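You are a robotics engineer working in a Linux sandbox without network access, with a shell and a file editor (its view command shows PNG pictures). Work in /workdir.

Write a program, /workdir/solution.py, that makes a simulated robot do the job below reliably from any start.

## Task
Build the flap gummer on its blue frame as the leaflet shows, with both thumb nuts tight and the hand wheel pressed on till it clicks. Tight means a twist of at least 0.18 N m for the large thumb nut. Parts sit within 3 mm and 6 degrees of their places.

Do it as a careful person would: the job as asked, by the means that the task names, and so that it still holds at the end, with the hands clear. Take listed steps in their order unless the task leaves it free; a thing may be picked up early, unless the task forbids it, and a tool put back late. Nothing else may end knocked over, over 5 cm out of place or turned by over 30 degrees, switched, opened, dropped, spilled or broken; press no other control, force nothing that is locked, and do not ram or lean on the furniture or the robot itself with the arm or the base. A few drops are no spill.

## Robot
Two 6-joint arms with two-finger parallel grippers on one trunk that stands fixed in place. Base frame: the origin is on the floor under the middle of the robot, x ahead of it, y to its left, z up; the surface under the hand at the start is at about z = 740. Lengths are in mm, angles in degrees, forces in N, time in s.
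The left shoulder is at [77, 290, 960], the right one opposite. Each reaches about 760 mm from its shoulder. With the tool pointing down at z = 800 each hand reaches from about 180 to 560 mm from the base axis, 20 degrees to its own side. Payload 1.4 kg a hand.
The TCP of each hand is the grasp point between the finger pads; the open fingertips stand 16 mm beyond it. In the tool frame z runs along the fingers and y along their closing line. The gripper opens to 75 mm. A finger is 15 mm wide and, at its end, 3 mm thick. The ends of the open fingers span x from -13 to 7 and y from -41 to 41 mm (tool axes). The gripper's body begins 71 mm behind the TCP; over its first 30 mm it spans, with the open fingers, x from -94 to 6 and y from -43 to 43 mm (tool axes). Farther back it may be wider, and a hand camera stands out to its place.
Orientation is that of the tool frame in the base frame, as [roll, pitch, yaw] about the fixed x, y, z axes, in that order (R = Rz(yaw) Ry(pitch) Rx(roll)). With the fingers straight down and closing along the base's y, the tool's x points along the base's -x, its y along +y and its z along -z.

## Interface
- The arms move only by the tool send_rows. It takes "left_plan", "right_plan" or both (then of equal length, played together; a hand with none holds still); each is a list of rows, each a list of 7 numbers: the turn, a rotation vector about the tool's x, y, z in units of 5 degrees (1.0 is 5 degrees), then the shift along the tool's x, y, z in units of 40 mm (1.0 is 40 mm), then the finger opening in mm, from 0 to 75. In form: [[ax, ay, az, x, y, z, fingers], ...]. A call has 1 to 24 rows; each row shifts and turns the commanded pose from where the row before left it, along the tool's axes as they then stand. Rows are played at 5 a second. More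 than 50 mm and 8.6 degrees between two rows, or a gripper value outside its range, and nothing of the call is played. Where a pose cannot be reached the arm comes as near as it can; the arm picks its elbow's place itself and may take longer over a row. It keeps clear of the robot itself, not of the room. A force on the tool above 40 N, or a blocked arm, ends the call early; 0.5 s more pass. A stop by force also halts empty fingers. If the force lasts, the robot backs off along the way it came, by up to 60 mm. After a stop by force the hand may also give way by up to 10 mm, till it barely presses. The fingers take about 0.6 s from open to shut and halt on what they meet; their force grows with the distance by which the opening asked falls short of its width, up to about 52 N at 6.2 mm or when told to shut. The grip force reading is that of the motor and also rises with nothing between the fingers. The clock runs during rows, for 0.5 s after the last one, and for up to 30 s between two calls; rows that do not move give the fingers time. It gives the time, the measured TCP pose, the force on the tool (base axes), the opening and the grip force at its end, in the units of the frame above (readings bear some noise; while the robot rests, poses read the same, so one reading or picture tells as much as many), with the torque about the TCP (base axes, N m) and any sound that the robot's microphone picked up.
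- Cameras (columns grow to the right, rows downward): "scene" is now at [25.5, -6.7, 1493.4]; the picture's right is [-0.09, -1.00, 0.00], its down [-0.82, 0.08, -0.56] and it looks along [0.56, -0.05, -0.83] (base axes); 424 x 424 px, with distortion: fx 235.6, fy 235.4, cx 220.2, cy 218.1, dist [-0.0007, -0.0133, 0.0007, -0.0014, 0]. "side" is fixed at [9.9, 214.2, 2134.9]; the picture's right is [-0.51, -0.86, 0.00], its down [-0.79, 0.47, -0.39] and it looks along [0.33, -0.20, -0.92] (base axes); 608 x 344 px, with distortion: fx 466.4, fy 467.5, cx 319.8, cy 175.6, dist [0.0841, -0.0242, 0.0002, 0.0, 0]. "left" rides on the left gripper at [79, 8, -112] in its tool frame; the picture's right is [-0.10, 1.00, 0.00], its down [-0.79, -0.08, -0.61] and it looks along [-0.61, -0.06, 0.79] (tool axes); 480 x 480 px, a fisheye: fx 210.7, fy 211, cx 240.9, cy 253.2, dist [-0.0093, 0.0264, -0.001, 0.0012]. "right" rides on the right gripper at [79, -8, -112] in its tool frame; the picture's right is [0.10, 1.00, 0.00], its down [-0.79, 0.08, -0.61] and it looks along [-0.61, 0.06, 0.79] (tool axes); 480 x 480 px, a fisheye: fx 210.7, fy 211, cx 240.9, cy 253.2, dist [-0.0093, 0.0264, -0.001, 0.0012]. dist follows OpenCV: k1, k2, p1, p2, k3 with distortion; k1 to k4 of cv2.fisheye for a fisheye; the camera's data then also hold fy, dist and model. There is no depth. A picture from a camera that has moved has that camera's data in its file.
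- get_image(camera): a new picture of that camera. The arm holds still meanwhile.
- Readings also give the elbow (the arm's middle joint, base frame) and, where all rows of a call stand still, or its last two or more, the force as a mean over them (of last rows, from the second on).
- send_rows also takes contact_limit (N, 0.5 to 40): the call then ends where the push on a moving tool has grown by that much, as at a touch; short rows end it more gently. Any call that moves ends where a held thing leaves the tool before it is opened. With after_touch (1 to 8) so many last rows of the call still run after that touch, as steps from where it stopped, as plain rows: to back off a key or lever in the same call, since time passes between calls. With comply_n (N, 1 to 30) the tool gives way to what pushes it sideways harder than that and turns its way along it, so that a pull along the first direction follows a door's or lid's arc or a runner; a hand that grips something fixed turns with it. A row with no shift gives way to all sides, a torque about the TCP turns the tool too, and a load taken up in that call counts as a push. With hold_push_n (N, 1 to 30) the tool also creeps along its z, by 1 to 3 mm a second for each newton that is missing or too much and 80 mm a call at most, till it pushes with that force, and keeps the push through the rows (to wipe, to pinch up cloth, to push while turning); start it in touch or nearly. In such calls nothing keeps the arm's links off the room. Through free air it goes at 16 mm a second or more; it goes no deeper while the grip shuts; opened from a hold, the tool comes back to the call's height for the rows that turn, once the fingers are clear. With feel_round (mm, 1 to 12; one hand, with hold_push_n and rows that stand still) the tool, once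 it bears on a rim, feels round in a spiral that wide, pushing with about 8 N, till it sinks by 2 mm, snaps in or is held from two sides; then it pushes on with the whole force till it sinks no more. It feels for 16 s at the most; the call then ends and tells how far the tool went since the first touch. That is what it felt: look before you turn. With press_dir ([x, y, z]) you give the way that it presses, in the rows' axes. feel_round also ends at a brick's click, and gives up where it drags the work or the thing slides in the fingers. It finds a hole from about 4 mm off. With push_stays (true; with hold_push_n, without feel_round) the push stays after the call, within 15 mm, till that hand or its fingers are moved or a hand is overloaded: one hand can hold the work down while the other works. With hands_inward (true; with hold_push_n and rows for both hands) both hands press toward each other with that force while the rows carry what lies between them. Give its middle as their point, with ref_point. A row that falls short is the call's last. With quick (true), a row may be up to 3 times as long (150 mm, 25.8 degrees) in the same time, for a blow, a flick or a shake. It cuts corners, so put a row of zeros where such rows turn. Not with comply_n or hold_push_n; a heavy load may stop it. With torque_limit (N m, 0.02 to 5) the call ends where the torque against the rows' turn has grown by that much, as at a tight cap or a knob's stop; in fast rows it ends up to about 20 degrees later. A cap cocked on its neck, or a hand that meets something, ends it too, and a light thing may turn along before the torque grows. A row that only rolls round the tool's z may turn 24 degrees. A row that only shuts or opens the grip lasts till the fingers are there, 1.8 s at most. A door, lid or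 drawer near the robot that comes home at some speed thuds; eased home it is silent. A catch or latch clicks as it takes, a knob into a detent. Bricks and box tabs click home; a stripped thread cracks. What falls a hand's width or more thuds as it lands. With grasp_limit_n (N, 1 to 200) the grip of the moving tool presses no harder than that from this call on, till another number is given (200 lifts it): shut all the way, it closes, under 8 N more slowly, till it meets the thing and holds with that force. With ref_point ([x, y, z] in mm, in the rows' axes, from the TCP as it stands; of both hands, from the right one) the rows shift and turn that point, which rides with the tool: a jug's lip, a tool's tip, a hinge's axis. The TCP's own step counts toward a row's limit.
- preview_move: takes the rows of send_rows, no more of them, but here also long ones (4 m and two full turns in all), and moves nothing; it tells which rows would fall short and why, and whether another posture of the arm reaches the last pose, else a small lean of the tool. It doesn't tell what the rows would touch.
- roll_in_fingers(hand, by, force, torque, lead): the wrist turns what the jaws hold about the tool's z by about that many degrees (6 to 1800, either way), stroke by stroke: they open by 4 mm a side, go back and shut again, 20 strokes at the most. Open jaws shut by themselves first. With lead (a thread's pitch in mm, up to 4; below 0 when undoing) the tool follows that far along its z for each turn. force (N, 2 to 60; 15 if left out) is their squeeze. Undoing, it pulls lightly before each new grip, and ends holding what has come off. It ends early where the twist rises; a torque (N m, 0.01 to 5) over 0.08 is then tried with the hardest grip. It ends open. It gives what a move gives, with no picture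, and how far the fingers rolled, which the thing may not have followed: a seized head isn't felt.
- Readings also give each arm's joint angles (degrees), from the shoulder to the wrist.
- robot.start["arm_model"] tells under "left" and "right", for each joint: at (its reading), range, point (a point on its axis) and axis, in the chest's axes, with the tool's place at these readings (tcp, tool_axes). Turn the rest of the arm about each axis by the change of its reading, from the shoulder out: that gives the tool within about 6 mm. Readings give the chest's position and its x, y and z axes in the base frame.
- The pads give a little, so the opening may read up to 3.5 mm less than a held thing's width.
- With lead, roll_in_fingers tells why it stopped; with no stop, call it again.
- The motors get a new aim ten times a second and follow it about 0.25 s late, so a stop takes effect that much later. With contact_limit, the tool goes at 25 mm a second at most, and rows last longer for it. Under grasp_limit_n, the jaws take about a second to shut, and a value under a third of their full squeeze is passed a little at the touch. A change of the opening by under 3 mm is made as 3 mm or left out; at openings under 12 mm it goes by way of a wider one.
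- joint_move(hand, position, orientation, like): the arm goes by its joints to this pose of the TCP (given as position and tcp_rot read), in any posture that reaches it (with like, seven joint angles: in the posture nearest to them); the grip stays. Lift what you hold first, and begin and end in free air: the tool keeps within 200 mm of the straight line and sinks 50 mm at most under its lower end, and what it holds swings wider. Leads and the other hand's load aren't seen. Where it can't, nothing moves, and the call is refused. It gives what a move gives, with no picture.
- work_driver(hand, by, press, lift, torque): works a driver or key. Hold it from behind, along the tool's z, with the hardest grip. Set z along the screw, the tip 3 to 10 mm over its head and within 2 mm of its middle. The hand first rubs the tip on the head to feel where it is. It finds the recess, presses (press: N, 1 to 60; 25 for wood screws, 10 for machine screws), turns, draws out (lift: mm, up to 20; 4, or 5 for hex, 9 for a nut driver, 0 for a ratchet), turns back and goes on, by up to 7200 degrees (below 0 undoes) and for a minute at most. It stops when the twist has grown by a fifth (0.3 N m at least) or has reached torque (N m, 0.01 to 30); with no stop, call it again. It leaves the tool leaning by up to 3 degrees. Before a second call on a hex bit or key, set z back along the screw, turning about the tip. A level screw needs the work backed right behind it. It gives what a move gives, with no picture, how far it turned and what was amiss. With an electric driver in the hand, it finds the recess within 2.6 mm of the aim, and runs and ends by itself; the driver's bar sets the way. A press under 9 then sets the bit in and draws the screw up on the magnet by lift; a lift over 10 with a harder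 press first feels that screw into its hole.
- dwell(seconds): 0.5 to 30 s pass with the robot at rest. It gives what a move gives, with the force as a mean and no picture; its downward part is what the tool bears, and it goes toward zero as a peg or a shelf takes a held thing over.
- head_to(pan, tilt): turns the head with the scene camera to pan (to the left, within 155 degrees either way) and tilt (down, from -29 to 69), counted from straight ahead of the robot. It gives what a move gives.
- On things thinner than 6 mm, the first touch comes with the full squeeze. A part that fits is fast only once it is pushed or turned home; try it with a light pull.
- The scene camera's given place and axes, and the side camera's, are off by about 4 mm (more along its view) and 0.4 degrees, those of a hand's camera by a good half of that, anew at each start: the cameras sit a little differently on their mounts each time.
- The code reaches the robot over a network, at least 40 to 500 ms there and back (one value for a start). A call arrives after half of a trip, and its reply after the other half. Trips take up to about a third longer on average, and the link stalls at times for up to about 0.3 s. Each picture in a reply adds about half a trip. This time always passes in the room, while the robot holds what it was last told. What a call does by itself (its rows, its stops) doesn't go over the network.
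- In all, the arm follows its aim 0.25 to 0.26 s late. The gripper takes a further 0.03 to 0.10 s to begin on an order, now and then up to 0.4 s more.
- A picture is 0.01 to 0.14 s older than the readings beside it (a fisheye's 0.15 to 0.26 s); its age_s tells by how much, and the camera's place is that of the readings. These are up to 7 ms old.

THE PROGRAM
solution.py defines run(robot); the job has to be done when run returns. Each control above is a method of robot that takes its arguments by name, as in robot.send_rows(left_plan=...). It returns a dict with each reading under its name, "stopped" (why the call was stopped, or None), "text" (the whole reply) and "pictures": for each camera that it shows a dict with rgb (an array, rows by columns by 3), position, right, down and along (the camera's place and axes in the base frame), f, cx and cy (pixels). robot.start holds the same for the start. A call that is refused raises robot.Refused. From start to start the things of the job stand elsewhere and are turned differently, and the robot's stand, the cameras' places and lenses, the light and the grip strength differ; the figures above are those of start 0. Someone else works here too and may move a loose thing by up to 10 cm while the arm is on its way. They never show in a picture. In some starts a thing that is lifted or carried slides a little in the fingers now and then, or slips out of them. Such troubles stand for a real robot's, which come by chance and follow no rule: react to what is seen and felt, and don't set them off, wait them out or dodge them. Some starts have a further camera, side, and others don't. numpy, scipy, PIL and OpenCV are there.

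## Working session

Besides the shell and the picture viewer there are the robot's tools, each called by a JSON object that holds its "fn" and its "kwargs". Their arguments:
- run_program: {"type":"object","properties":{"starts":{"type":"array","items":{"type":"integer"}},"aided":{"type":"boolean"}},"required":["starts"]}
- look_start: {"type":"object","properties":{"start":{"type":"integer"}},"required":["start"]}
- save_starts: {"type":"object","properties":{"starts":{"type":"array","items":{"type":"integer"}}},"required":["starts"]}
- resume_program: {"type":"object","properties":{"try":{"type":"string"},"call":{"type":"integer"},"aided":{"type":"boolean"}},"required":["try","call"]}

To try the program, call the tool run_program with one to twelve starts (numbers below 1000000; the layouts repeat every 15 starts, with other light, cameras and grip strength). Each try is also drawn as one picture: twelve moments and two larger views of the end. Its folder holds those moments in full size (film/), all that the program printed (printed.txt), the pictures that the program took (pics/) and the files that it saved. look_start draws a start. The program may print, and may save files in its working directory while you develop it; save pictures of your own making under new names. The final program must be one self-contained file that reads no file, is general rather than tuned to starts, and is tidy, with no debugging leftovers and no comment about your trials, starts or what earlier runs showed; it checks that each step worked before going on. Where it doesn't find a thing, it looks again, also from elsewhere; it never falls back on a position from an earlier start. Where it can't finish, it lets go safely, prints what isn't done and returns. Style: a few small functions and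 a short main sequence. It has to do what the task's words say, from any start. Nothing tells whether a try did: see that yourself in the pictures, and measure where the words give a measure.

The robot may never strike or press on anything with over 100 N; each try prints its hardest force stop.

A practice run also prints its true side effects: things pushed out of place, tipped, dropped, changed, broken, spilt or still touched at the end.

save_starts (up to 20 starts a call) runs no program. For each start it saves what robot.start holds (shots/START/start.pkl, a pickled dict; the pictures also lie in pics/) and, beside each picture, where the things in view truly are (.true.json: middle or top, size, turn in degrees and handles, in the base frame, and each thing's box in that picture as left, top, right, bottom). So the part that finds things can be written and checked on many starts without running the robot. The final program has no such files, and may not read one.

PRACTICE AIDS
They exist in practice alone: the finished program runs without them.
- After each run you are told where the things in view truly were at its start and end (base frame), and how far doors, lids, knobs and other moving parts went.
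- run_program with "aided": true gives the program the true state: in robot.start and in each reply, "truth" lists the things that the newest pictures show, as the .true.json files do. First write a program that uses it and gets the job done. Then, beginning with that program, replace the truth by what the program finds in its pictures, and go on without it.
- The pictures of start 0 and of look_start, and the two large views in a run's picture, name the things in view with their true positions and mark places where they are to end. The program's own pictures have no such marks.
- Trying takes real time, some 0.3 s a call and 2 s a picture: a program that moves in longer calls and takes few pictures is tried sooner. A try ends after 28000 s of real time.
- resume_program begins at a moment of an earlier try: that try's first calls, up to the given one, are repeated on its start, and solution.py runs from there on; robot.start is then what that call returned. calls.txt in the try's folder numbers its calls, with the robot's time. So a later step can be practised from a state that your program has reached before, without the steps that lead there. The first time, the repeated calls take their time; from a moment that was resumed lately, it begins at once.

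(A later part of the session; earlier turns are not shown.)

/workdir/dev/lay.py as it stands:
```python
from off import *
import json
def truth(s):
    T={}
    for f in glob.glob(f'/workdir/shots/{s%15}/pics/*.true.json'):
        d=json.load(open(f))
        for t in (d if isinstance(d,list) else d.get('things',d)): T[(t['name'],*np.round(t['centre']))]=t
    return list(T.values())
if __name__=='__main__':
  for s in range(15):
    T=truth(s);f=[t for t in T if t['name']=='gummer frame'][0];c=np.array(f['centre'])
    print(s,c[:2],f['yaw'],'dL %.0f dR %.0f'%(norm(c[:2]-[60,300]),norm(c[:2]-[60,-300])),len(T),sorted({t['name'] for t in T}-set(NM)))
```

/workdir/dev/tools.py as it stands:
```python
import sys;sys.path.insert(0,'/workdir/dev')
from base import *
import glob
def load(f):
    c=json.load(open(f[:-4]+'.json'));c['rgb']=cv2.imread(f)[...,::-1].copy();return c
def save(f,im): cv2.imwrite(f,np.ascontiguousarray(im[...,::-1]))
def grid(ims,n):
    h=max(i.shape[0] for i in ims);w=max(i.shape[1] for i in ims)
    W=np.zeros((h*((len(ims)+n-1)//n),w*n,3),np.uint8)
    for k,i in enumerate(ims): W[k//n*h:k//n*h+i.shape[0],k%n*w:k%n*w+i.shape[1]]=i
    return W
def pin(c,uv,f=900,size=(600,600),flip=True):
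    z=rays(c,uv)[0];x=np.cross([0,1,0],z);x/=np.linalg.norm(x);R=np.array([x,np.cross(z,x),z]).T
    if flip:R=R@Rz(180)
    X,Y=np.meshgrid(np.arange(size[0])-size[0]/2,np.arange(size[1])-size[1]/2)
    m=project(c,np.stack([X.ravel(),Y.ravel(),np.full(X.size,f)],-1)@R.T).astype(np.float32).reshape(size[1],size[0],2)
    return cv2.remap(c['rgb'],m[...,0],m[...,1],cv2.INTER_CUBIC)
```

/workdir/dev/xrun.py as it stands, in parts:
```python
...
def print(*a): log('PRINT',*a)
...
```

{"fn": "run_program", "kwargs": {"starts": [15,16,17,20,22,24,26,27,29,19,39,54], "aided": true}}

```text
start 15: the simulator could not run this start; take another

start 16: the program ran to its end; ended at 806 s after 357 calls; force stops 0; side effects: none; picture: runs/017_start16/film.png
truly, at the start (base frame, mm): gummer frame middle [585.0, -46.0, 809.0], turned 86.0 degrees; bearing block middle [456.0, -95.0, 756.0], turned -155.0 degrees; bearing block middle [607.0, -198.0, 756.0], turned 172.0 degrees; bearing block middle [512.0, -218.0, 756.0], turned 75.0 degrees; bearing block middle [502.0, -399.0, 756.0], turned 99.0 degrees; brass gumming roller middle [555.0, 269.0, 766.0], turned -178.0 degrees; red pressure roller middle [634.0, 280.0, 766.0], turned -178.0 degrees; paste trough middle [412.0, 176.0, 751.0], turned -90.0 degrees; wiper bar middle [348.0, 170.0, 751.0], turned -88.0 degrees; feed table middle [579.0, -327.0, 757.0], turned -88.0 degrees; guide fence middle [353.0, -47.0, 748.0], turned 137.0 degrees; cap plate middle [314.0, -234.0, 744.0], turned -2.0 degrees; rubber buffer middle [335.0, -333.0, 745.0], turned 149.0 degrees; guide fence middle [377.0, -492.0, 748.0], turned -130.0 degrees; cap plate middle [445.0, -267.0, 744.0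], turned -58.0 degrees; rubber buffer middle [470.0, 59.0, 745.0], turned 125.0 degrees
truly, at the end (base frame, mm): gummer frame middle [481.0, -34.0, 809.0], turned 25.0 degrees; bearing block middle [478.0, 387.0, 756.0], turned -150.0 degrees; bearing block middle [381.0, 235.0, 756.0], turned 151.0 degrees; bearing block middle [512.0, -218.0, 756.0], turned 75.0 degrees; bearing block middle [502.0, -399.0, 756.0], turned 99.0 degrees; brass gumming roller middle [555.0, 269.0, 766.0], turned -178.0 degrees; red pressure roller middle [634.0, 280.0, 766.0], turned -178.0 degrees; paste trough middle [435.0, 314.0, 751.0], turned -60.0 degrees; wiper bar middle [429.0, -618.0, 750.0], turned 60.0 degrees; feed table middle [579.0, -327.0, 757.0], turned -88.0 degrees; guide fence middle [355.0, 560.0, 748.0], turned 30.0 degrees; cap plate middle [314.0, -234.0, 744.0], turned -2.0 degrees; rubber buffer middle [335.0, -333.0, 745.0], turned 149.0 degrees; guide fence middle [377.0, -492.0, 748.0], turned -130.0 degrees; cap plate middle [445.0, -267.0, 744.0], turned -58.0 degrees; rubber buffer middle [468.0, 61.0, 745.0], turned 113.0 degrees
END Trouble('the frame is not where it was')

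start 17: the simulator could not run this start; take another

start 20: the program ran to its end; ended at 352 s after 170 calls; force stops 0; side effects: none; picture: runs/017_start20/film.png
truly, at the start (base frame, mm): gummer frame middle [567.0, -58.0, 809.0], turned -176.0 degrees; bearing block middle [404.0, -105.0, 756.0], turned 145.0 degrees; bearing block middle [400.0, 103.0, 756.0], turned -10.0 degrees; bearing block middle [586.0, -226.0, 756.0], turned -8.0 degrees; bearing block middle [762.0, -229.0, 756.0], turned -118.0 degrees; brass gumming roller middle [563.0, 285.0, 766.0], turned -179.0 degrees; red pressure roller middle [643.0, 295.0, 766.0], turned -179.0 degrees; paste trough middle [463.0, 295.0, 751.0], turned -95.0 degrees; wiper bar middle [342.0, 293.0, 751.0], turned -91.0 degrees; feed table middle [703.0, -363.0, 757.0], turned -61.0 degrees; guide fence middle [567.0, -398.0, 748.0], turned 137.0 degrees; cap plate middle [351.0, -456.0, 744.0], turned 20.0 degrees; rubber buffer middle [508.0, -215.0, 745.0], turned -95.0 degrees; guide fence middle [369.0, -221.0, 748.0], turned 149.0 degrees; cap plate middle [415.0, -372.0, 744.0], turned -155.0 degrees; rubber buffer middle [332.0, -43.0, 745.0], turned 41.0 degrees
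truly, at the end (base frame, mm): gummer frame middle [464.0, -20.0, 809.0], turned 127.0 degrees; bearing block middle [427.0, -532.0, 756.0], turned 120.0 degrees; bearing block middle [353.0, 552.0, 756.0], turned 61.0 degrees; bearing block middle [586.0, -226.0, 756.0], turned -8.0 degrees; bearing block middle [762.0, -229.0, 756.0], turned -118.0 degrees; brass gumming roller middle [563.0, 285.0, 766.0], turned -179.0 degrees; red pressure roller middle [643.0, 295.0, 766.0], turned -179.0 degrees; paste trough middle [463.0, 295.0, 751.0], turned -95.0 degrees; wiper bar middle [342.0, 293.0, 751.0], turned -91.0 degrees; feed table middle [703.0, -363.0, 757.0], turned -61.0 degrees; guide fence middle [567.0, -398.0, 748.0], turned 137.0 degrees; cap plate middle [351.0, -456.0, 744.0], turned 20.0 degrees; rubber buffer middle [508.0, -215.0, 745.0], turned -95.0 degrees; guide fence middle [369.0, -221.0, 748.0], turned 149.0 degrees; cap plate middle [415.0, -372.0, 744.0], turned -155.0 degrees; rubber buffer middle [332.0, -43.0, 745.0], turned 41.0 degrees
END Trouble('the frame is not where it was')

start 22: the program ran to its end; ended at 715 s after 333 calls; force stops 0; side effects: none; picture: runs/017_start22/film.png
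truly, at the start (base frame, mm): gummer frame middle [603.0, -186.0, 809.0], turned -6.0 degrees; bearing block middle [671.0, -46.0, 756.0], turned 20.0 degrees; bearing block middle [538.0, -26.0, 756.0], turned 85.0 degrees; bearing block middle [351.0, -328.0, 756.0], turned 35.0 degrees; bearing block middle [451.0, -419.0, 756.0], turned 159.0 degrees; brass gumming roller middle [546.0, 162.0, 766.0], turned -178.0 degrees; red pressure roller middle [626.0, 173.0, 766.0], turned -178.0 degrees; paste trough middle [425.0, 172.0, 751.0], turned -88.0 degrees; wiper bar middle [349.0, 185.0, 751.0], turned -91.0 degrees; feed table middle [571.0, -366.0, 757.0], turned -79.0 degrees; guide fence middle [436.0, -320.0, 748.0], turned 84.0 degrees; cap plate middle [392.0, -549.0, 744.0], turned 58.0 degrees; rubber buffer middle [592.0, -498.0, 745.0], turned 46.0 degrees; guide fence middle [705.0, -333.0, 748.0], turned 93.0 degrees; cap plate middle [659.0, -505.0, 744.0], turned -102.0 degrees; rubber buffer middle [482.0, -470.0, 745.0], turned 44.0 degrees
truly, at the end (base frame, mm): gummer frame middle [504.0, -168.0, 809.0], turned -3.0 degrees; bearing block middle [671.0, -46.0, 756.0], turned 20.0 degrees; bearing block middle [596.0, -159.0, 802.0], turned 177.0 degrees; bearing block middle [351.0, -328.0, 756.0], turned 35.0 degrees; bearing block middle [416.0, -148.0, 802.0], turned 178.0 degrees; brass gumming roller middle [546.0, 162.0, 766.0], turned -178.0 degrees; red pressure roller middle [626.0, 173.0, 766.0], turned -178.0 degrees; paste trough middle [506.0, -153.0, 775.0], turned 176.0 degrees; wiper bar middle [349.0, 185.0, 751.0], turned -91.0 degrees; feed table middle [571.0, -366.0, 757.0], turned -79.0 degrees; guide fence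 middle [436.0, -320.0, 748.0], turned 84.0 degrees; cap plate middle [392.0, -549.0, 744.0], turned 58.0 degrees; rubber buffer middle [592.0, -498.0, 745.0], turned 46.0 degrees; guide fence middle [705.0, -333.0, 748.0], turned 93.0 degrees; cap plate middle [659.0, -505.0, 744.0], turned -102.0 degrees; rubber buffer middle [482.0, -470.0, 745.0], turned 44.0 degrees

start 24: the simulator could not run this start; take another

start 26: the program ran to its end; ended at 318 s after 168 calls; force stops 0; side effects: none; picture: runs/017_start26/film.png
truly, at the start (base frame, mm): gummer frame middle [544.0, -111.0, 809.0], turned 2.0 degrees; bearing block middle [344.0, 16.0, 756.0], turned 55.0 degrees; bearing block middle [627.0, 42.0, 756.0], turned -122.0 degrees; bearing block middle [701.0, -197.0, 756.0], turned -164.0 degrees; bearing block middle [618.0, -272.0, 756.0], turned -80.0 degrees; brass gumming roller middle [532.0, 206.0, 766.0], turned 178.0 degrees; red pressure roller middle [612.0, 212.0, 766.0], turned 178.0 degrees; paste trough middle [441.0, 118.0, 751.0], turned -80.0 degrees; wiper bar middle [359.0, 187.0, 751.0], turned -90.0 degrees; feed table middle [585.0, -464.0, 757.0], turned -102.0 degrees; guide fence middle [379.0, -267.0, 748.0], turned 73.0 degrees; cap plate middle [696.0, -532.0, 744.0], turned 145.0 degrees; rubber buffer middle [385.0, -79.0, 745.0], turned -56.0 degrees; guide fence middle [492.0, -441.0, 748.0], turned -7.0 degrees; cap plate middle [424.0, -464.0, 744.0], turned 34.0 degrees; rubber buffer middle [500.0, -280.0, 745.0], turned 135.0 degrees
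truly, at the end (base frame, mm): gummer frame middle [520.0, -141.0, 809.0], turned 33.0 degrees; bearing block middle [344.0, 16.0, 756.0], turned 55.0 degrees; bearing block middle [627.0, 42.0, 756.0], turned -122.0 degrees; bearing block middle [701.0, -197.0, 756.0], turned -164.0 degrees; bearing block middle [618.0, -272.0, 756.0], turned -80.0 degrees; brass gumming roller middle [532.0, 206.0, 766.0], turned 178.0 degrees; red pressure roller middle [612.0, 212.0, 766.0], turned 178.0 degrees; paste trough middle [441.0, 118.0, 751.0], turned -80.0 degrees; wiper bar middle [359.0, 187.0, 751.0], turned -90.0 degrees; feed table middle [585.0, -464.0, 757.0], turned -102.0 degrees; guide fence middle [379.0, -267.0, 748.0], turned 73.0 degrees; cap plate middle [696.0, -532.0, 744.0], turned 145.0 degrees; rubber buffer middle [386.0, -79.0, 745.0], turned -53.0 degrees; guide fence middle [492.0, -441.0, 748.0], turned -7.0 degrees; cap plate middle [424.0, -464.0, 744.0], turned 34.0 degrees; rubber buffer middle [504.0, -279.0, 745.0], turned 133.0 degrees
END Trouble('the frame is not where it was')

start 27: the program did not end by itself; ended at 124 s after 78 calls; force stops 0; side effects: none; picture: runs/017_start27/film.png
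truly, at the start (base frame, mm): gummer frame middle [592.0, -6.0, 809.0], turned 109.0 degrees; bearing block middle [382.0, 181.0, 756.0], turned -80.0 degrees; bearing block middle [492.0, 153.0, 756.0], turned 55.0 degrees; bearing block middle [421.0, 138.0, 756.0], turned -178.0 degrees; bearing block middle [434.0, -51.0, 756.0], turned 92.0 degrees; brass gumming roller middle [564.0, 305.0, 766.0], turned 172.0 degrees; red pressure roller middle [644.0, 301.0, 766.0], turned 172.0 degrees; paste trough middle [459.0, 335.0, 751.0], turned -90.0 degrees; wiper bar middle [381.0, 364.0, 751.0], turned -95.0 degrees; feed table middle [601.0, -289.0, 757.0], turned -82.0 degrees; guide fence middle [520.0, -195.0, 748.0], turned -166.0 degrees; cap plate middle [423.0, -316.0, 744.0], turned -22.0 degrees; rubber buffer middle [355.0, -79.0, 745.0], turned -163.0 degrees; guide fence middle [791.0, -199.0, 748.0], turned -110.0 degrees; cap plate middle [452.0, -418.0, 744.0], turned -137.0 degrees; rubber buffer middle [469.0, -165.0, 745.0], turned -105.0 degrees
truly, at the end (base frame, mm): gummer frame middle [592.0, -6.0, 809.0], turned 109.0 degrees; bearing block middle [382.0, 181.0, 756.0], turned -80.0 degrees; bearing block middle [492.0, 153.0, 756.0], turned 55.0 degrees; bearing block middle [421.0, 138.0, 756.0], turned -178.0 degrees; bearing block middle [434.0, -51.0, 756.0], turned 92.0 degrees; brass gumming roller middle [564.0, 305.0, 766.0], turned 172.0 degrees; red pressure roller middle [644.0, 301.0, 766.0], turned 172.0 degrees; paste trough middle [459.0, 335.0, 751.0], turned -90.0 degrees; wiper bar middle [381.0, 364.0, 751.0], turned -95.0 degrees; feed table middle [601.0, -289.0, 757.0], turned -82.0 degrees; guide fence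 middle [520.0, -195.0, 748.0], turned -166.0 degrees; cap plate middle [423.0, -316.0, 744.0], turned -22.0 degrees; rubber buffer middle [355.0, -79.0, 745.0], turned -163.0 degrees; guide fence middle [791.0, -199.0, 748.0], turned -110.0 degrees; cap plate middle [452.0, -418.0, 744.0], turned -137.0 degrees; rubber buffer middle [469.0, -165.0, 745.0], turned -105.0 degrees

start 29: the simulator could not run this start; take another

start 19: the simulator could not run this start; take another

start 39: the simulator could not run this start; take another

start 54: the program ran to its end; ended at 966 s after 440 calls; force stops 2, the hardest at 40 N; side effects: none; picture: runs/017_start54/film.png
truly, at the start (base frame, mm): gummer frame middle [423.0, 399.0, 809.0], turned -45.0 degrees; bearing block middle [255.0, 387.0, 756.0], turned -144.0 degrees; bearing block middle [550.0, 494.0, 756.0], turned -164.0 degrees; bearing block middle [280.0, 260.0, 756.0], turned 89.0 degrees; bearing block middle [491.0, 544.0, 756.0], turned -136.0 degrees; brass gumming roller middle [263.0, 629.0, 766.0], turned -112.0 degrees; red pressure roller middle [286.0, 706.0, 766.0], turned -112.0 degrees; paste trough middle [153.0, 540.0, 751.0], turned -56.0 degrees; wiper bar middle [37.0, 510.0, 751.0], turned 133.0 degrees; feed table middle [792.0, 302.0, 757.0], turned -48.0 degrees; guide fence middle [552.0, 338.0, 748.0], turned 129.0 degrees; cap plate middle [400.0, 245.0, 744.0], turned 179.0 degrees; rubber buffer middle [476.0, 56.0, 745.0], turned -151.0 degrees; guide fence middle [688.0, 77.0, 748.0], turned -90.0 degrees; cap plate middle [625.0, 171.0, 744.0], turned 63.0 degrees; rubber buffer middle [513.0, 263.0, 745.0],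 turned 66.0 degrees
truly, at the end (base frame, mm): gummer frame middle [384.0, 410.0, 809.0], turned -47.0 degrees; bearing block middle [456.0, 355.0, 802.0], turned -47.0 degrees; bearing block middle [550.0, 494.0, 756.0], turned -164.0 degrees; bearing block middle [280.0, 260.0, 756.0], turned 89.0 degrees; bearing block middle [332.0, 486.0, 802.0], turned 133.0 degrees; brass gumming roller middle [398.0, 416.0, 796.0], turned -137.0 degrees; red pressure roller middle [286.0, 706.0, 766.0], turned -112.0 degrees; paste trough middle [153.0, 540.0, 751.0], turned -56.0 degrees; wiper bar middle [37.0, 510.0, 751.0], turned 133.0 degrees; feed table middle [792.0, 302.0, 757.0], turned -48.0 degrees; guide fence middle [552.0, 338.0, 748.0], turned 129.0 degrees; cap plate middle [400.0, 245.0, 744.0], turned 179.0 degrees; rubber buffer middle [476.0, 56.0, 745.0], turned -151.0 degrees; guide fence middle [688.0, 77.0, 748.0], turned -90.0 degrees; cap plate middle [625.0, 171.0, 744.0], turned 63.0 degrees; rubber buffer middle [510.0, 276.0, 745.0], turned 60.0 degrees
END Trouble('the wheel is out of reach')
```

```bash
cd /workdir; free -m; ls runs | grep 017; for r in runs/017*; do echo $r; tail -n 2 $r/log.txt | cut -c1-200; tail -n 3 $r/printed.txt | cut -c1-300; done; dmesg 2>/dev/null | tail -5; cat /sys/fs/cgroup/memory.max /sys/fs/cgroup/memory.peak /sys/fs/cgroup/memory.events 2>/dev/null
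```

```text
               total        used        free      shared  buff/cache   available
Mem:            3984         364        3602          13         238        3619
Swap:              0           0           0
017_start15
017_start16
017_start17
017_start19
017_start20
017_start22
017_start24
017_start26
017_start27
017_start29
017_start39
017_start54
runs/017_start15
runs/017_start16
[ 357  805.2]    fit frame 0.09 moved [ -0.1  -0.    6.2 -33.7  16.4  -1.7] z -1.7 
[ 357  805.2] END the frame is not where it was
END Trouble('the frame is not where it was')
runs/017_start17
[  78  127.1] identify cap [782. 374.] 0.21 
[  78  127.1] identify cap [930. 396.] 0.25 
runs/017_start19
runs/017_start20
[ 170  351.1]    fit frame 0.19 moved [  1.    0.1   5.5  -9.  -10.3   4.1] z 4.1 
[ 170  351.1] END the frame is not where it was
END Trouble('the frame is not where it was')
runs/017_start22
[ 333  713.9]    fit trough 0.61 moved [-1.  -0.4 -0.6  0.6 -0.2  0.1] ('in frame', array([-1. , -0.4, -0.6,  0.6, 15.2, 23.1])) TRUE [ 1.2 15.9] foot 24 tilt 0
[ 333  713.9] seated True 
runs/017_start24
runs/017_start26
[ 168  317.6]    fit frame 0.14 moved [-0.6 -1.1  2.9 28.9 -1.   8.8] z 8.8 
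[ 168  317.6] END the frame is not where it was
END Trouble('the frame is not where it was')
runs/017_start27
runs/017_start29
runs/017_start39
runs/017_start54
[ 440  965.3] plan wheel inf  
[ 440  965.3] END the wheel is out of reach
END Trouble('the wheel is out of reach')
```

```bash
cd /workdir; cat src/e_finding.py
```

```text
# ---------------------------------------------------------------- finding things

LYING = np.array([1.5, 1.5, 10, 10, 10, 5])
CELL = 2.0


class TopView:
    """A view laid flat on the bench, as if seen from straight above."""

    def __init__(self, view, size=460):
        self.view, self.eye, self.size = view, view.pose[:3, 3], size
        ahead = view.pose[:3, :3] @ [0, -.35, .94]
        middle = self.eye[:2] + 200 * ahead[:2]
        steps = (np.arange(size) - size / 2) * CELL
        self.grid = np.stack(np.meshgrid(middle[0] + steps, middle[1] + steps, [BENCH]), -1)[:, :, 0].astype(np.float32)
        pixels = view.project(carry(inv(view.pose).astype(np.float32), self.grid))
        rgb, self.seen = view.sample(pixels), view.inside(pixels) & ~view.hidden(pixels)
        around = cv2.medianBlur((rgb.mean(-1) * 100).clip(0, 255).astype(np.uint8), 81).astype(np.float32) / 100
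        self.tint = tint(rgb / around.clip(.6, 1.5)[..., None])
        slope = ((cv2.Sobel(rgb, -1, 1, 0) + 1j * cv2.Sobel(rgb, -1, 0, 1)) ** 2).sum(-1) / (rgb.mean(-1) + .3) ** 2
        slope *= self.seen / (np.abs(slope) + 1)
        self.slope = cv2.GaussianBlur(slope.real, (0, 0), .8) + 1j * cv2.GaussianBlur(slope.imag, (0, 0), .8)
        self.seen &= norm(self.grid - self.eye) < 560
        self.plain = self.seen & (np.abs(self.slope) < .08) & (np.abs(tint(rgb)) < [.2, .08, .55]).all(-1)
        self.busy = self.seen & (cv2.blur(np.abs(self.slope), (25, 25)) > .03)

    def at(self, chart, places):
        return cv2.remap(np.uint8(chart), np.float32(places - self.grid[0, 0, :2]) / CELL, None, cv2.INTER_NEAREST)

    def shows(self, place, radius):
        """Whether most of the bench around a place is in this view."""
        return self.at(self.seen, place[:2] + radius * np.array([[(0, 0), (.7, 0), (-.7, 0), (0, .7), (0, -.7)]])).sum() > 3

    def candidates(self, kind, most, bench=None):
        """Likely poses of a kind of thing, with scores for its colour and outline."""
        _, rest, level, colour, symmetry = KINDS[kind][:5]
        shape, wanted = SHAPES[kind], np.array(COLOURS[colour], np.float32)
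        scale = (self.eye[2] - BENCH) / (self.eye[2] - BENCH - rest - level)
        off = ((self.tint - wanted) / np.float32([.15 + .3 * abs(wanted[0]), .2, .6]))[..., np.isfinite(wanted)]
        alike = self.seen * np.exp(-(off ** 2).sum(-1) / 2)
        level_points = np.abs(shape.points[:, 2] - level) < (16 if kind == "block" else .5)
        rim = np.flatnonzero(level_points & (np.abs(shape.tangents[:, 2]) < .1))
        rim = rim[np.linspace(0, len(rim) - 1, 40).astype(int)]
        body = np.vstack([solid.corners for solid in shape.solids if solid.colour == list(COLOURS).index(colour)])
        area = body.min(0) + np.ptp(body, axis=0) * np.mgrid[.2:.8:4j, .2:.8:3j, 0:1].reshape(3, -1).T
        possible = self.busy & (cv2.dilate(alike, np.ones((int(shape.radius / 6) + 1,) * 2)) > .5)
        spots = np.flatnonzero(possible & (bench.at(bench.top, self.grid) if bench else True))[::1 + int(shape.radius / 35)].astype(np.int32)
        yaws = np.arange(0, symmetry or 1, 30 if kind in ("frame", "block") else 400 / shape.radius)
        scores = np.zeros((len(yaws), len(spots)))
        for score, rotation in zip(scores, about("z", yaws)):
            on_rim, on_area = (np.int32(np.round(points @ rotation.T * scale / CELL) @ [1, self.size, 0])[:, None] + spots
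                               for points in (shape.points[rim], area))
            due = -np.conj(shape.tangents[rim] @ rotation.T @ [1, 1j, 0]).astype(np.complex64) ** 2
            outline = (due @ self.slope.take(on_rim, mode="clip")).real / len(rim)
            score += (outline + (colour != "steel") * .3) * alike.take(on_area, mode="clip").mean(0)
        places = self.eye + (self.grid.reshape(-1, 3)[spots] - self.eye) / scale - level * UP
        best, found = scores.max(0), []
        while len(found) < most and (best > .17).any():
            i = best.argmax()
            found.append((pose(about("z", yaws[scores[:, i].argmax()]), places[i]), best[i]))
            best = best * (norm(places - places[i]) > max(25, shape.radius / 2))
        return found


def in_axes(where, spread):
    """A spread of turns and shifts along the base's axes, in the axes of a pose."""
    return np.sqrt(np.square(spread, dtype=float).reshape(2, 3) @ where[:3, :3] ** 2).ravel()


def examine(view, kind, guess, reach=8, others=(), spread=LYING, yaws=None):
    """The best fit of a thing near a guess whose turn is uncertain."""
    shape = SHAPES[kind]
    middle = shift(*carry(guess, shape.middle)[0])
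    yaws = yaws or range(0, KINDS[kind].period or 1, 15 if kind in ("frame", "block") else 180)
    try:
        slid = sorted((slide(view, shape, middle @ pose(about("z", yaw)) @ inv(middle) @ guess, reach, others) for yaw in yaws),
                      key=lambda item: -item[1])
        blurs = (4, 3, 1.5, .8) if shape.radius > 60 else (2, 1.2, .8)
        return max((refine(view, shape, where, in_axes(where, spread), others, blurs) for where, _ in slid[:2]),
                   key=lambda fit: fit.share)
    except Trouble:
        return Fit(view, guess, 0, None)


def agreeing(kind, fits, within):
    """The mean share of those fits that agree with each other, and the good ones among them."""
    if not fits:
        return 0, []
    off = np.array([[difference(a.pose, alike(kind, b.pose, a.pose)) for b in fits] for a in fits])
    agree, shares = (norm(off[..., 3:]) < within) & (norm(off[..., :3]) < 15), np.array([fit.share for fit in fits])
    shares = shares * agree[(agree @ shares ** 4).argmax()]
    return shares.sum() / (len(fits) + .5), [fits[i] for i in np.argsort(-shares) if shares[i] > .7 * shares.max()]


def frame_fits(views, others=()):
    """Fits of the frame in all the views that show it, even if the cameras' places are still rough."""
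    tops, rough = [TopView(view) for view in views], np.array([5, 5, 10, 25, 25, 20])
    fits = [examine(top.view, "frame", guess, 40, others, rough) for top in tops for guess, _ in top.candidates("frame", 2)]
    best = max(fits, key=lambda fit: fit.share, default=None)
    if best is None or best.share < .3:
        raise Trouble("the frame is not to be seen")
    guess = levelled("frame", best.pose)
    fits += [examine(top.view, "frame", guess, 50, others, rough, (-7, 0, 7)) for top in tops if top.shows(guess[:3, 3], 60)]
    return agreeing("frame", list({fit.view: fit for fit in sorted(fits, key=lambda fit: fit.share)}.values()), 60)[1]


def nearest_views(tops, place, radius):
    return [top.view for top in sorted(tops, key=lambda top: norm(top.eye - place)) if top.shows(place, radius)]


def confirm(tops, kind, guess, others=(), most=4):
    """Fits a thing in the nearest views that show its place."""
    radius = SHAPES[kind].radius
    views = nearest_views(tops, guess[:3, 3], radius)[:most]
    return agreeing(kind, [examine(view, kind, guess, 9 + radius / 6, others) for view in views], 20)


def identify(tops, kind, place, others, ways):
    """Tries a thing in these stances, and turned all ways, at a place where something shows. Gives a sighting."""
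    radius = SHAPES[kind].radius
    turns = [range(0, 360 if way[2, 2] < .9 else KINDS[kind].period or 1, int(np.clip(600 / radius, 7, 20))) for way in ways]
    fits = [examine(view, kind, on_bench(*place[:2], 0) @ way, 14 + radius / 5, others, yaws=yaws)
            for view in nearest_views(tops, place, radius)[:2] for way, yaws in zip(ways, turns)]
    tried = [confirm(tops, kind, levelled(kind, fit.pose), others, 3) for fit in sorted(fits, key=lambda fit: -fit.share)[:3]]
    share, fits = max(tried, key=lambda item: item[0], default=(0, []))
    return share, kind, fits


def sightings(tops, bench, kinds, others=()):
    """Things of these kinds in the top views, each as its support, its kind and its fits."""
    found = []
    for kind in kinds:
        count, groups = KINDS[kind].count, []
        rest = sorted((item for top in tops for item in top.candidates(kind, count + 1, bench)), key=lambda item: -item[1])
        while rest:
            same = norm(np.array([(guess - rest[0][0])[:2, 3] for guess, _ in rest])) < 15 + SHAPES[kind].radius * .4
            group, rest = (list(itertools.compress(rest, which)) for which in (same, ~same))
            groups.append((sum(score for _, score in group[:3]), group[0][0]))
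        groups = [(score, guess) for score, guess in groups if "roller" in kind or bench.around(Thing(kind, guess).corners, far=40) > .3]
        for score, guess in sorted(groups, key=lambda item: -item[0])[:count + 3]:
            share, fits = confirm(tops, kind, guess, others)
            found.append((share * score ** .5, kind, fits))
    return found


class Bench:
    """A map of the bench: what lies behind its front edge, and where its top shows bare."""
    STEP, SIZE = 4, 500

    def __init__(self, tops, frame):
        self.places = np.float32((np.mgrid[:self.SIZE, :self.SIZE][::-1].transpose(1, 2, 0) - self.SIZE / 2) * self.STEP)
        seen, plain = self.votes(tops)
        hull = ConvexHull(self.places[self.joined(plain > .55 * seen, frame)])
        lengths = norm(np.diff(hull.points[hull.simplices], axis=1))[:, 0]
        front = hull.equations[(lengths * hull.equations[:, 2].clip(-1, 1)).argmax()]
        self.top = self.places @ front[:2] + front[2] < 0
        self.bare, self.strange = self.top & (plain > .3 * seen), self.top

    def joined(self, chart, frame):
        """The part of a chart that hangs together with the frame's place."""
        labels = cv2.connectedComponents(cv2.erode(np.uint8(chart), np.ones((3, 3))) | self.covered([frame.corners], 50))[1]
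        return labels == self.at(labels, frame.place)

    def votes(self, tops, things=()):
        """For each cell, in how many views it shows beside these things, and in how many it looks plain."""
        seen = plain = 0
        for top in tops:
            rays = [thing.corners - top.eye for thing in things]
            free = 1 - self.covered([top.eye + ray * (BENCH - top.eye[2]) / np.minimum(ray[:, 2:], -40) for ray in rays], 8)
            seen, plain = seen + free * top.at(top.seen, self.places), plain + free * top.at(top.plain, self.places)
        return seen, plain

    def spots(self, tops, things):
        """The places of small things in these views which the known things do not explain."""
        seen, plain = self.votes(tops, things)
        strange = cv2.morphologyEx(np.uint8(self.top & (plain < .45 * seen)), cv2.MORPH_OPEN, np.ones((4, 4)))
        _, _, sizes, middles = cv2.connectedComponentsWithStats(strange)
        places = [np.r_[(middle - self.SIZE / 2) * self.STEP, BENCH] for size, middle in zip(sizes, middles) if size[4] < 1200]
        return [place for place in places if self.around(place[None], 44, 68) > .3]

    def cells(self, places):
        return np.int32(places[..., :2] / self.STEP + self.SIZE / 2 + .5).clip(0, self.SIZE - 1)

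    def at(self, chart, places):
        return chart[tuple(np.moveaxis(self.cells(places), -1, 0)[::-1])]

    def covered(self, corners, margin=0):
        """The cells under each of these sets of points."""
        chart = np.zeros((self.SIZE, self.SIZE), np.uint8)
        for points in corners:
            cv2.fillConvexPoly(chart, cv2.convexHull(self.cells(points)), 1)
        return cv2.dilate(chart, cv2.getStructuringElement(cv2.MORPH_ELLIPSE, (margin // self.STEP * 2 + 1,) * 2))

    def around(self, corners, near=16, far=28):
        """How much of the top is bare around these points."""
        return self.bare[self.covered([corners], far) > self.covered([corners], near)].mean()

    def account_for(self, tops, things):
        """What the known things cover or hide counts as bare."""
        seen, plain = self.votes(tops, things)
        bare = (plain > .3 * seen) | self.covered([thing.corners for thing in things], 16) | (seen == 0) & (norm(self.places) < 750)
        self.bare = self.top & self.joined(cv2.morphologyEx(bare, cv2.MORPH_CLOSE, np.ones((4, 4))), things[0])
        self.strange = cv2.dilate(cv2.erode(np.uint8(self.top > self.bare), np.ones((8, 8))), np.ones((20, 20)))

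    def room(self, corners, edge=True):
        """For each cell, how far it is from strange things, from these sets of points and from the bench's edge."""
        free = self.bare if edge else self.bare | cv2.dilate(np.uint8(~self.top), np.ones((7, 7)))
        return cv2.distanceTransform(np.uint8(free > self.covered(corners)), cv2.DIST_L2, 5) * self.STEP


def align_camera(hand, views):
    """Corrects the camera's place on the gripper by how the fingers show in its pictures."""
    fingers = Shape(*finger(-1, hand.gap, colour="black")[:2], *finger(1, hand.gap, colour="black")[:2])
    fits = [refine(view, fingers, hand.tool_at(view.joints), [.2, .2, .2, 3, 3, 3], None, (4, 3, 2, 1, .8)) for view in views]
    best = sorted(fits, key=lambda fit: -fit.share)[:5]
    hand.mount = shift(*-np.median([(hand.mount @ fit.in_camera)[:3, 3] for fit in best], 0)) @ hand.mount


def calibrate(hands, seen):
    """Finds the joints' zero errors, and the things' poses, with which all the fits of each thing agree."""
    things = [thing for thing, _ in seen]
    index, fits = zip(*[(i, fit) for i, (_, fits) in enumerate(seen) for fit in fits])
    views = list({id(fit.view): fit.view for fit in fits}.values())
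    start, in_camera = np.array([thing.pose for thing in things]), np.array([fit.in_camera for fit in fits])
    for where, i, fit in zip(in_camera, index, fits):
        where[:] = inv(fit.view.pose) @ alike(things[i].kind, fit.pose, start[i])
    floor = np.diag(np.square([.4, .4, .4, 1.5, 1.5, 1.5]))
    weights = np.array([np.linalg.cholesky(inv(inv(fit.certainty / 4 + 1e-4 * np.eye(6)) + floor)).T for fit in fits])
    weights[[KINDS[things[i].kind].period == 0 for i in index], :, 2] = 0

    def errors(values):
        for hand, offsets in zip(hands, values[:12].reshape(2, 6)):
            hand.offsets = offsets
        moves = values[12:].reshape(-1, 3)
        poses = pose(about("z", moves[:, 2]) @ start[:, :3, :3], start[:, :3, 3] + moves * [1, 1, 0])
        for thing, where in zip(things, poses):
            thing.put(where)
        cameras = {id(view): view.pose for view in views}
        off = difference(np.array([cameras[id(fit.view)] for fit in fits]) @ in_camera, poses[list(index)])
        return np.r_[np.einsum("ijk,ik->ij", weights, off).ravel(), values[:12] / np.tile([.7, 1, 1, 2, 2, 2], 2), values[12:] / 50]

    values = np.r_[hands[0].offsets, hands[1].offsets, np.zeros(3 * len(things))]
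    errors(least_squares(errors, values, loss="soft_l1", x_scale="jac", max_nfev=15).x)


def overlap(a, b):
    """Whether the middle of one thing lies within the outline of the other, or nearly."""
    return any((np.abs(carry(inv(p.pose) @ q.pose, q.shape.middle)[0] - p.shape.middle)
                < p.shape.high - p.shape.middle + 12).all() for p, q in ((a, b), (b, a)))


def newcomer(things, kind, fits):
    """The thing that these fits show, if one of its kind is missing and its place is not taken."""
    if fits and missing(things, kind):
        new = Thing(kind, levelled(kind, fits[0].pose))
        return None if any(overlap(new, thing) for thing in things if thing.kind in KINDS) else new


def add_things(things, found, least):
    """Adds the likeliest of the sightings; gives the new things with their fits."""
    added = []
    for support, kind, fits in sorted(found, key=lambda item: -item[0]):
        if support > least and (new := newcomer(things, kind, fits)):
            things.append(new)
            added.append((new, fits))
    return added


def missing(things, kind):
    return sum(thing.kind == kind for thing in things) < KINDS[kind].count


def add_furniture(tops, things):
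    """Adds the rest under the feed table, and the rack, on which the brass roller lies beside the red one."""
    kinds, added = {thing.kind: thing.pose for thing in things if not thing.on}, []
    if "table" in kinds and "rest" not in kinds:
        things.append(Thing("rest", kinds["table"] @ shift(z=-KINDS["table"].rest)))
    if "red roller" in kinds and missing(things, "brass roller"):
        racks = [Thing("rack", kinds["red roller"] @ shift(0, s * 40, -KINDS["red roller"].rest)) for s in BOTH]
        tried = [confirm(tops, "brass roller", kinds["red roller"] @ shift(0, s * 80), [*things, rack])
                 for s, rack in zip(BOTH, racks)]
        (share, fits), rack = max(zip(tried, racks), key=lambda item: item[0][0])
        added = add_things(things, [(share, "brass roller", fits)], .15)
        things += [rack] if added and "rack" not in kinds else []
    return added
```

```bash
cd /workdir; cat dev/t_survey.py; cat dev/t_site.py; cat dev/replay.py; cat dev/off.py; ls -la runs/017_start16 runs/017_start15; nproc; python3 -c "
import resource
import cv2, numpy, scipy.optimize, scipy.spatial
print(resource.getrusage(resource.RUSAGE_SELF).ru_maxrss/1e3)"
```

```text
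from off import *
from lay import truth
import sys,S
for s in map(int,sys.argv[1:]):
    H,V,th=load(s);V=V[:22];t0=time.time();th+=[(NM[t['name']],np.array(t['centre']),t['yaw']) for t in truth(s)]
    w=Work.__new__(Work);w.hands=list(H.values());w.frame=Thing('frame',on_bench(0,0,0));w.things=[w.frame];w.disturbed=False
    for h in w.hands: h.shoulder=np.array([60,300*h.side,960])
    it=iter(V);S.TOUR=TOUR[:11];S.glance=lambda *a:next(it);looks=[];S.look_at=lambda w,p:looks.append(p[:2].round()) or []
    ids=[]
    def ident(*a): r=identify(*a);ids.append(f"{r[1][:4]} {r[0]:.2f}"[:-5]+f"{r[0]*100:.0f}");return r
    S.identify=ident
    def sig(*a):
        r=sightings(*a)
        if len(sys.argv)==2:
            for x in r: print(x[1],'%.2f'%x[0],*[f'{f.share:.2f}{f.pose[:2,3].round()}' for f in x[2]])
        return r
    S.sightings=sig
    survey(w);E=[];pickle.dump(w.bench.__dict__,open(f'/workdir/data/bench{s}.pkl','wb'))
    print('start',s,'%.0fs'%(time.time()-t0),len(w.things),[k for k in KINDS if missing(w.things,k)],*looks,ids)
    print('   around',[(t.kind,round(w.bench.around(t.corners),2)) for t in w.loose if w.bench.around(t.corners)<.85],[t.place[:2].round() for t in w.loose if t.kind=='nut'])
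    for t in w.things:
        if t.kind not in KINDS: continue
        m=carry(t.pose,t.shape.middle)[0];d=min([(norm((x[1]-m)[:2]),x[0],(x[1]-m)[:2],x[2]) for x in th],key=lambda a:a[0])
        if d[1]==t.kind and d[0]<40:
            E.append(d[2]);P=KINDS[t.kind].period
            if P:
                dy=(np.degrees(np.arctan2(t.pose[1,0],t.pose[0,0]))-d[3]-90*('roller' in t.kind)+P/2)%P-P/2
                if abs(dy)>6: print('   YAW',t.kind,round(dy))
        elif t.kind not in('nut','wheel','buffer'): print('   BAD',t.kind,m.round(),d[:2])
    print('   err max',np.abs(E-np.mean(E,0)).max(0).round(),flush=True)
    pickle.dump(([(t.kind,t.pose) for t in w.things],[(h.offsets,h.mount) for h in w.hands]),open(f'/workdir/data/world{s}.pkl','wb'))
from off import *
import sys
np.set_printoptions(precision=0)
def yawof(p): return np.r_[p[:2,3],np.degrees(np.arctan2(p[1,0],p[0,0]))].round()
def showleg(l): return f"{l.hand.name[0]} w{l.grasp.width} t{np.degrees(np.arccos(-l.grasp.tool[2,2])):.0f} c{l.grasp.cost:.0f} {l.source[:2,3]}>{l.target[:2,3]}"
def mkwork(s):
    things,cal=pickle.load(open(f'/workdir/data/world{s}.pkl','rb'))
    w=Work.__new__(Work);w.things=[Thing(k,p) for k,p in things];w.hands=[];w.frame=w.things[0];w.reserved=[];w.bench=B=Bench.__new__(Bench);B.__dict__=pickle.load(open(f'/workdir/data/bench{s}.pkl','rb'))
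    for n,(o,m) in zip(('left','right'),cal):
        h=fake(n,m);h.offsets=o;h.shoulder=np.array([60,300*h.side,960]);h.held=None;w.hands.append(h)
    return w
def draw(w,path):
    im=np.dstack([np.uint8(w.bench.bare)*150+np.uint8(w.bench.top)*60]*3).copy()
    def poly(c,col): cv2.polylines(im,[cv2.convexHull(w.bench.cells(c))],True,col,1)
    for t in w.things: poly(t.corners,(0,0,255))
    poly(carry(path[-1],OUTLINE),(255,0,0));poly(carry(path[-1],APRON),(255,0,0))
    return im.transpose(1,0,2)[::-1,::-1][40:215,70:430]
if __name__=='__main__':
  for s in map(int,sys.argv[1:]):
    w=mkwork(s);t0=time.time();path=choose_site(w);way=in_the_way(w,path)
    print(s,'%.0fs'%(time.time()-t0),yawof(path[0]),yawof(path[-1]),[p.kind for p in way],'studs',np.min([norm((carry(path[-1],[[90,35,0],[-90,35,0]])-h.shoulder)[:,:2]) for h in w.hands],0),end=' ')
    cv2.imwrite(f'/tmp/site{s}.png',draw(w,path)[...,::-1])
    if norm(difference(path[0],path[-1]))>1:
        h,hd,c=best_handle(w,path);print(h.name,hd[:3,3],(hd[:3,2]*57).round(),c,len(path),end='')
    print();w.reserved=swept(path,25)
    for p in way:
        t0=time.time();cost,legs=plan(w,p,seat_station(w,p.kind,path[-1]@dict(STEPS)[p.kind],[]),False)
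        if not legs or cost>30: print('   aside',p.kind,'%.0f'%cost,*map(showleg,legs))
        if legs: p.put(legs[0].target)
    w.frame.put(path[-1]);w.reserved=swept(path[-1:],25);o=[];t0=time.time()
    for kind,seat in STEPS:
        part,(cost,legs)=min(((t,plan(w,t,seat_station(w,kind,w.frame.pose@seat,w.besides(t)))) for t in w.loose if t.kind==kind),key=lambda x:x[1][0])
        o.append(f'{kind[:3]}{cost:.0f}'+'*'*(len(legs)-1))
        if not legs: print('   NO',kind,yawof(part.pose))
        part.put(w.frame.pose@seat,w.frame)
    print('  ',*o,'%.0fs'%(time.time()-t0),flush=True)
# reconstruct aims and joints from a run's dump
from off import *
def calls(run):
    f=open(f'/workdir/runs/{run}/dump.pkl','rb');D=[]
    while 1:
        try:D.append(pickle.load(f))
        except EOFError:break
    return D
def joints(r,name):
    h=Hand.__new__(Hand);h.name=name;h.side=1 if name=='left' else -1;h.read(r);return h.joints
def trace(run,name):
    side=1 if name=='left' else -1;cmd=None;out=[]
    for d in calls(run):
        if d[0]!='call' or d[2]=='get_image': continue
        _,n,fn,k,r=d;aims=[]
        if fn=='joint_move' and k['hand']==name:
            cmd=pose(Rotation.from_euler('xyz',k['orientation'],degrees=True).as_matrix(),k['position']);aims=[inverse(side,cmd)]
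        elif fn=='send_rows' and name+'_plan' in k and cmd is not None:
            for row in k[name+'_plan']:
                cmd=cmd@nudge(np.array(row[:6])*[5,5,5,40,40,40]);aims.append(inverse(side,cmd))
        if aims: out.append((n,fn,np.array(aims),joints(r,name),r))
    return out
if __name__=='__main__':
    import sys
    T=trace(sys.argv[1],sys.argv[2]);lo,hi=int(sys.argv[3]),int(sys.argv[4])
    for (_,_,_,q0,_),(n,fn,A,q,r) in zip(T,T[1:]):
        if lo<=n<=hi: print(f'{n:4d} {len(A):2d} lead',(A[-2]-q0) if len(A)>1 else '','moved',q-q0,'rest',A[-1]-q)
from S import *
import pickle,time,glob
from tools import save,grid
np.set_printoptions(precision=2,suppress=True,linewidth=200)
NM={'gummer frame':'frame','bearing block':'block','brass gumming roller':'brass roller','red pressure roller':'red roller','paste trough':'trough','wiper bar':'wiper','feed table':'table','guide fence':'fence','cap plate':'cap','rubber buffer':'buffer','large thumb nut':'nut','hand wheel':'wheel'}
def fake(name,mount):
    h=Hand.__new__(Hand);h.name=name;h.side=1 if name=='left' else -1;h.offsets=np.zeros(6);h.mount=mount;return h
def load(s):
    log,_,tr=pickle.load(open(f'/workdir/runs/007_start{s}/log.pkl','rb'));H={};V=[];th={}
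    for e in log:
        h=H.setdefault(e['hand'],fake(e['hand'],e['mount']));h.joints,h.gap=e['q'],e['gap'];V.append(View(e['pic'],h));V[-1].raw=e['pic']['rgb']
        for t in e['truth']: th[(t['name'],round(t['centre'][0]/9),round(t['centre'][1]/9))]=t
    return H,V,[(NM.get(t['name'],t['name']),np.array(t['centre']),t['yaw']) for t in th.values()]
def overlay(view,items,zoom=1,crop=False,size=500):
    im=(255*np.clip(view.rgb*view.white/255,0,1)**.7).astype(np.uint8);E=[]
    for shape,where,others in items:
        try: e=Edges(view,shape,where,others,1500)
        except Trouble: continue
        e.search(3);E.append((e.pixels,e.match(np.zeros(len(e.pixels)),1)[1]))
    lo=np.zeros(2,int)
    if crop and E:
        uv=np.vstack([e[0] for e in E]);lo=np.maximum(uv.min(0)-15,0).astype(int);hi=np.minimum(uv.max(0)+15,479).astype(int);im=im[lo[1]:hi[1],lo[0]:hi[0]];zoom=size/max(hi-lo)
    im=cv2.resize(im,None,fx=zoom,fy=zoom,interpolation=cv2.INTER_CUBIC)
    for uv,w in E:
        for p,k in zip((uv-lo+.5)*zoom-.5,w): cv2.circle(im,(int(p[0]*8),int(p[1]*8)),5,(0,255,0) if k>.2 else (255,0,255),-1,cv2.LINE_AA,3)
    return im[::-1,::-1]
runs/017_start15:
total 212
drwxr-xr-x  4 agent agent   4096 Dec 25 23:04 .
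drwxr-xr-x 49 agent agent   4096 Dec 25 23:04 ..
drwxr-xr-x  2 agent agent   4096 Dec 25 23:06 .link
-rw-r--r--  1 agent agent 101077 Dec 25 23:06 dump.pkl
-rw-r--r--  1 agent agent      0 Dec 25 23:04 log.txt
drwxr-xr-x  2 agent agent   4096 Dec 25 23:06 pics
-rw-r--r--  1 agent agent      0 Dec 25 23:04 printed.txt
-rw-r--r--  1 agent agent  94102 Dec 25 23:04 solution.py

runs/017_start16:
total 15328
drwxr-xr-x  4 agent agent     4096 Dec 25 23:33 .
drwxr-xr-x 49 agent agent     4096 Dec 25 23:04 ..
-rw-r--r--  1 agent agent     7756 Jan  1  1970 calls.txt
-rw-r--r--  1 agent agent 14462237 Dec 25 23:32 dump.pkl
drwxr-xr-x  2 agent agent     4096 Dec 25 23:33 film
-rw-r--r--  1 agent agent  1077010 Jan  1  1970 film.png
-rw-r--r--  1 agent agent    23084 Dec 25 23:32 log.txt
drwxr-xr-x  2 agent agent     4096 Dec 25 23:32 pics
-rw-r--r--  1 agent agent       45 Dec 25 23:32 printed.txt
-rw-r--r--  1 agent agent    94102 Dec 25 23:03 solution.py
2
91.212
```

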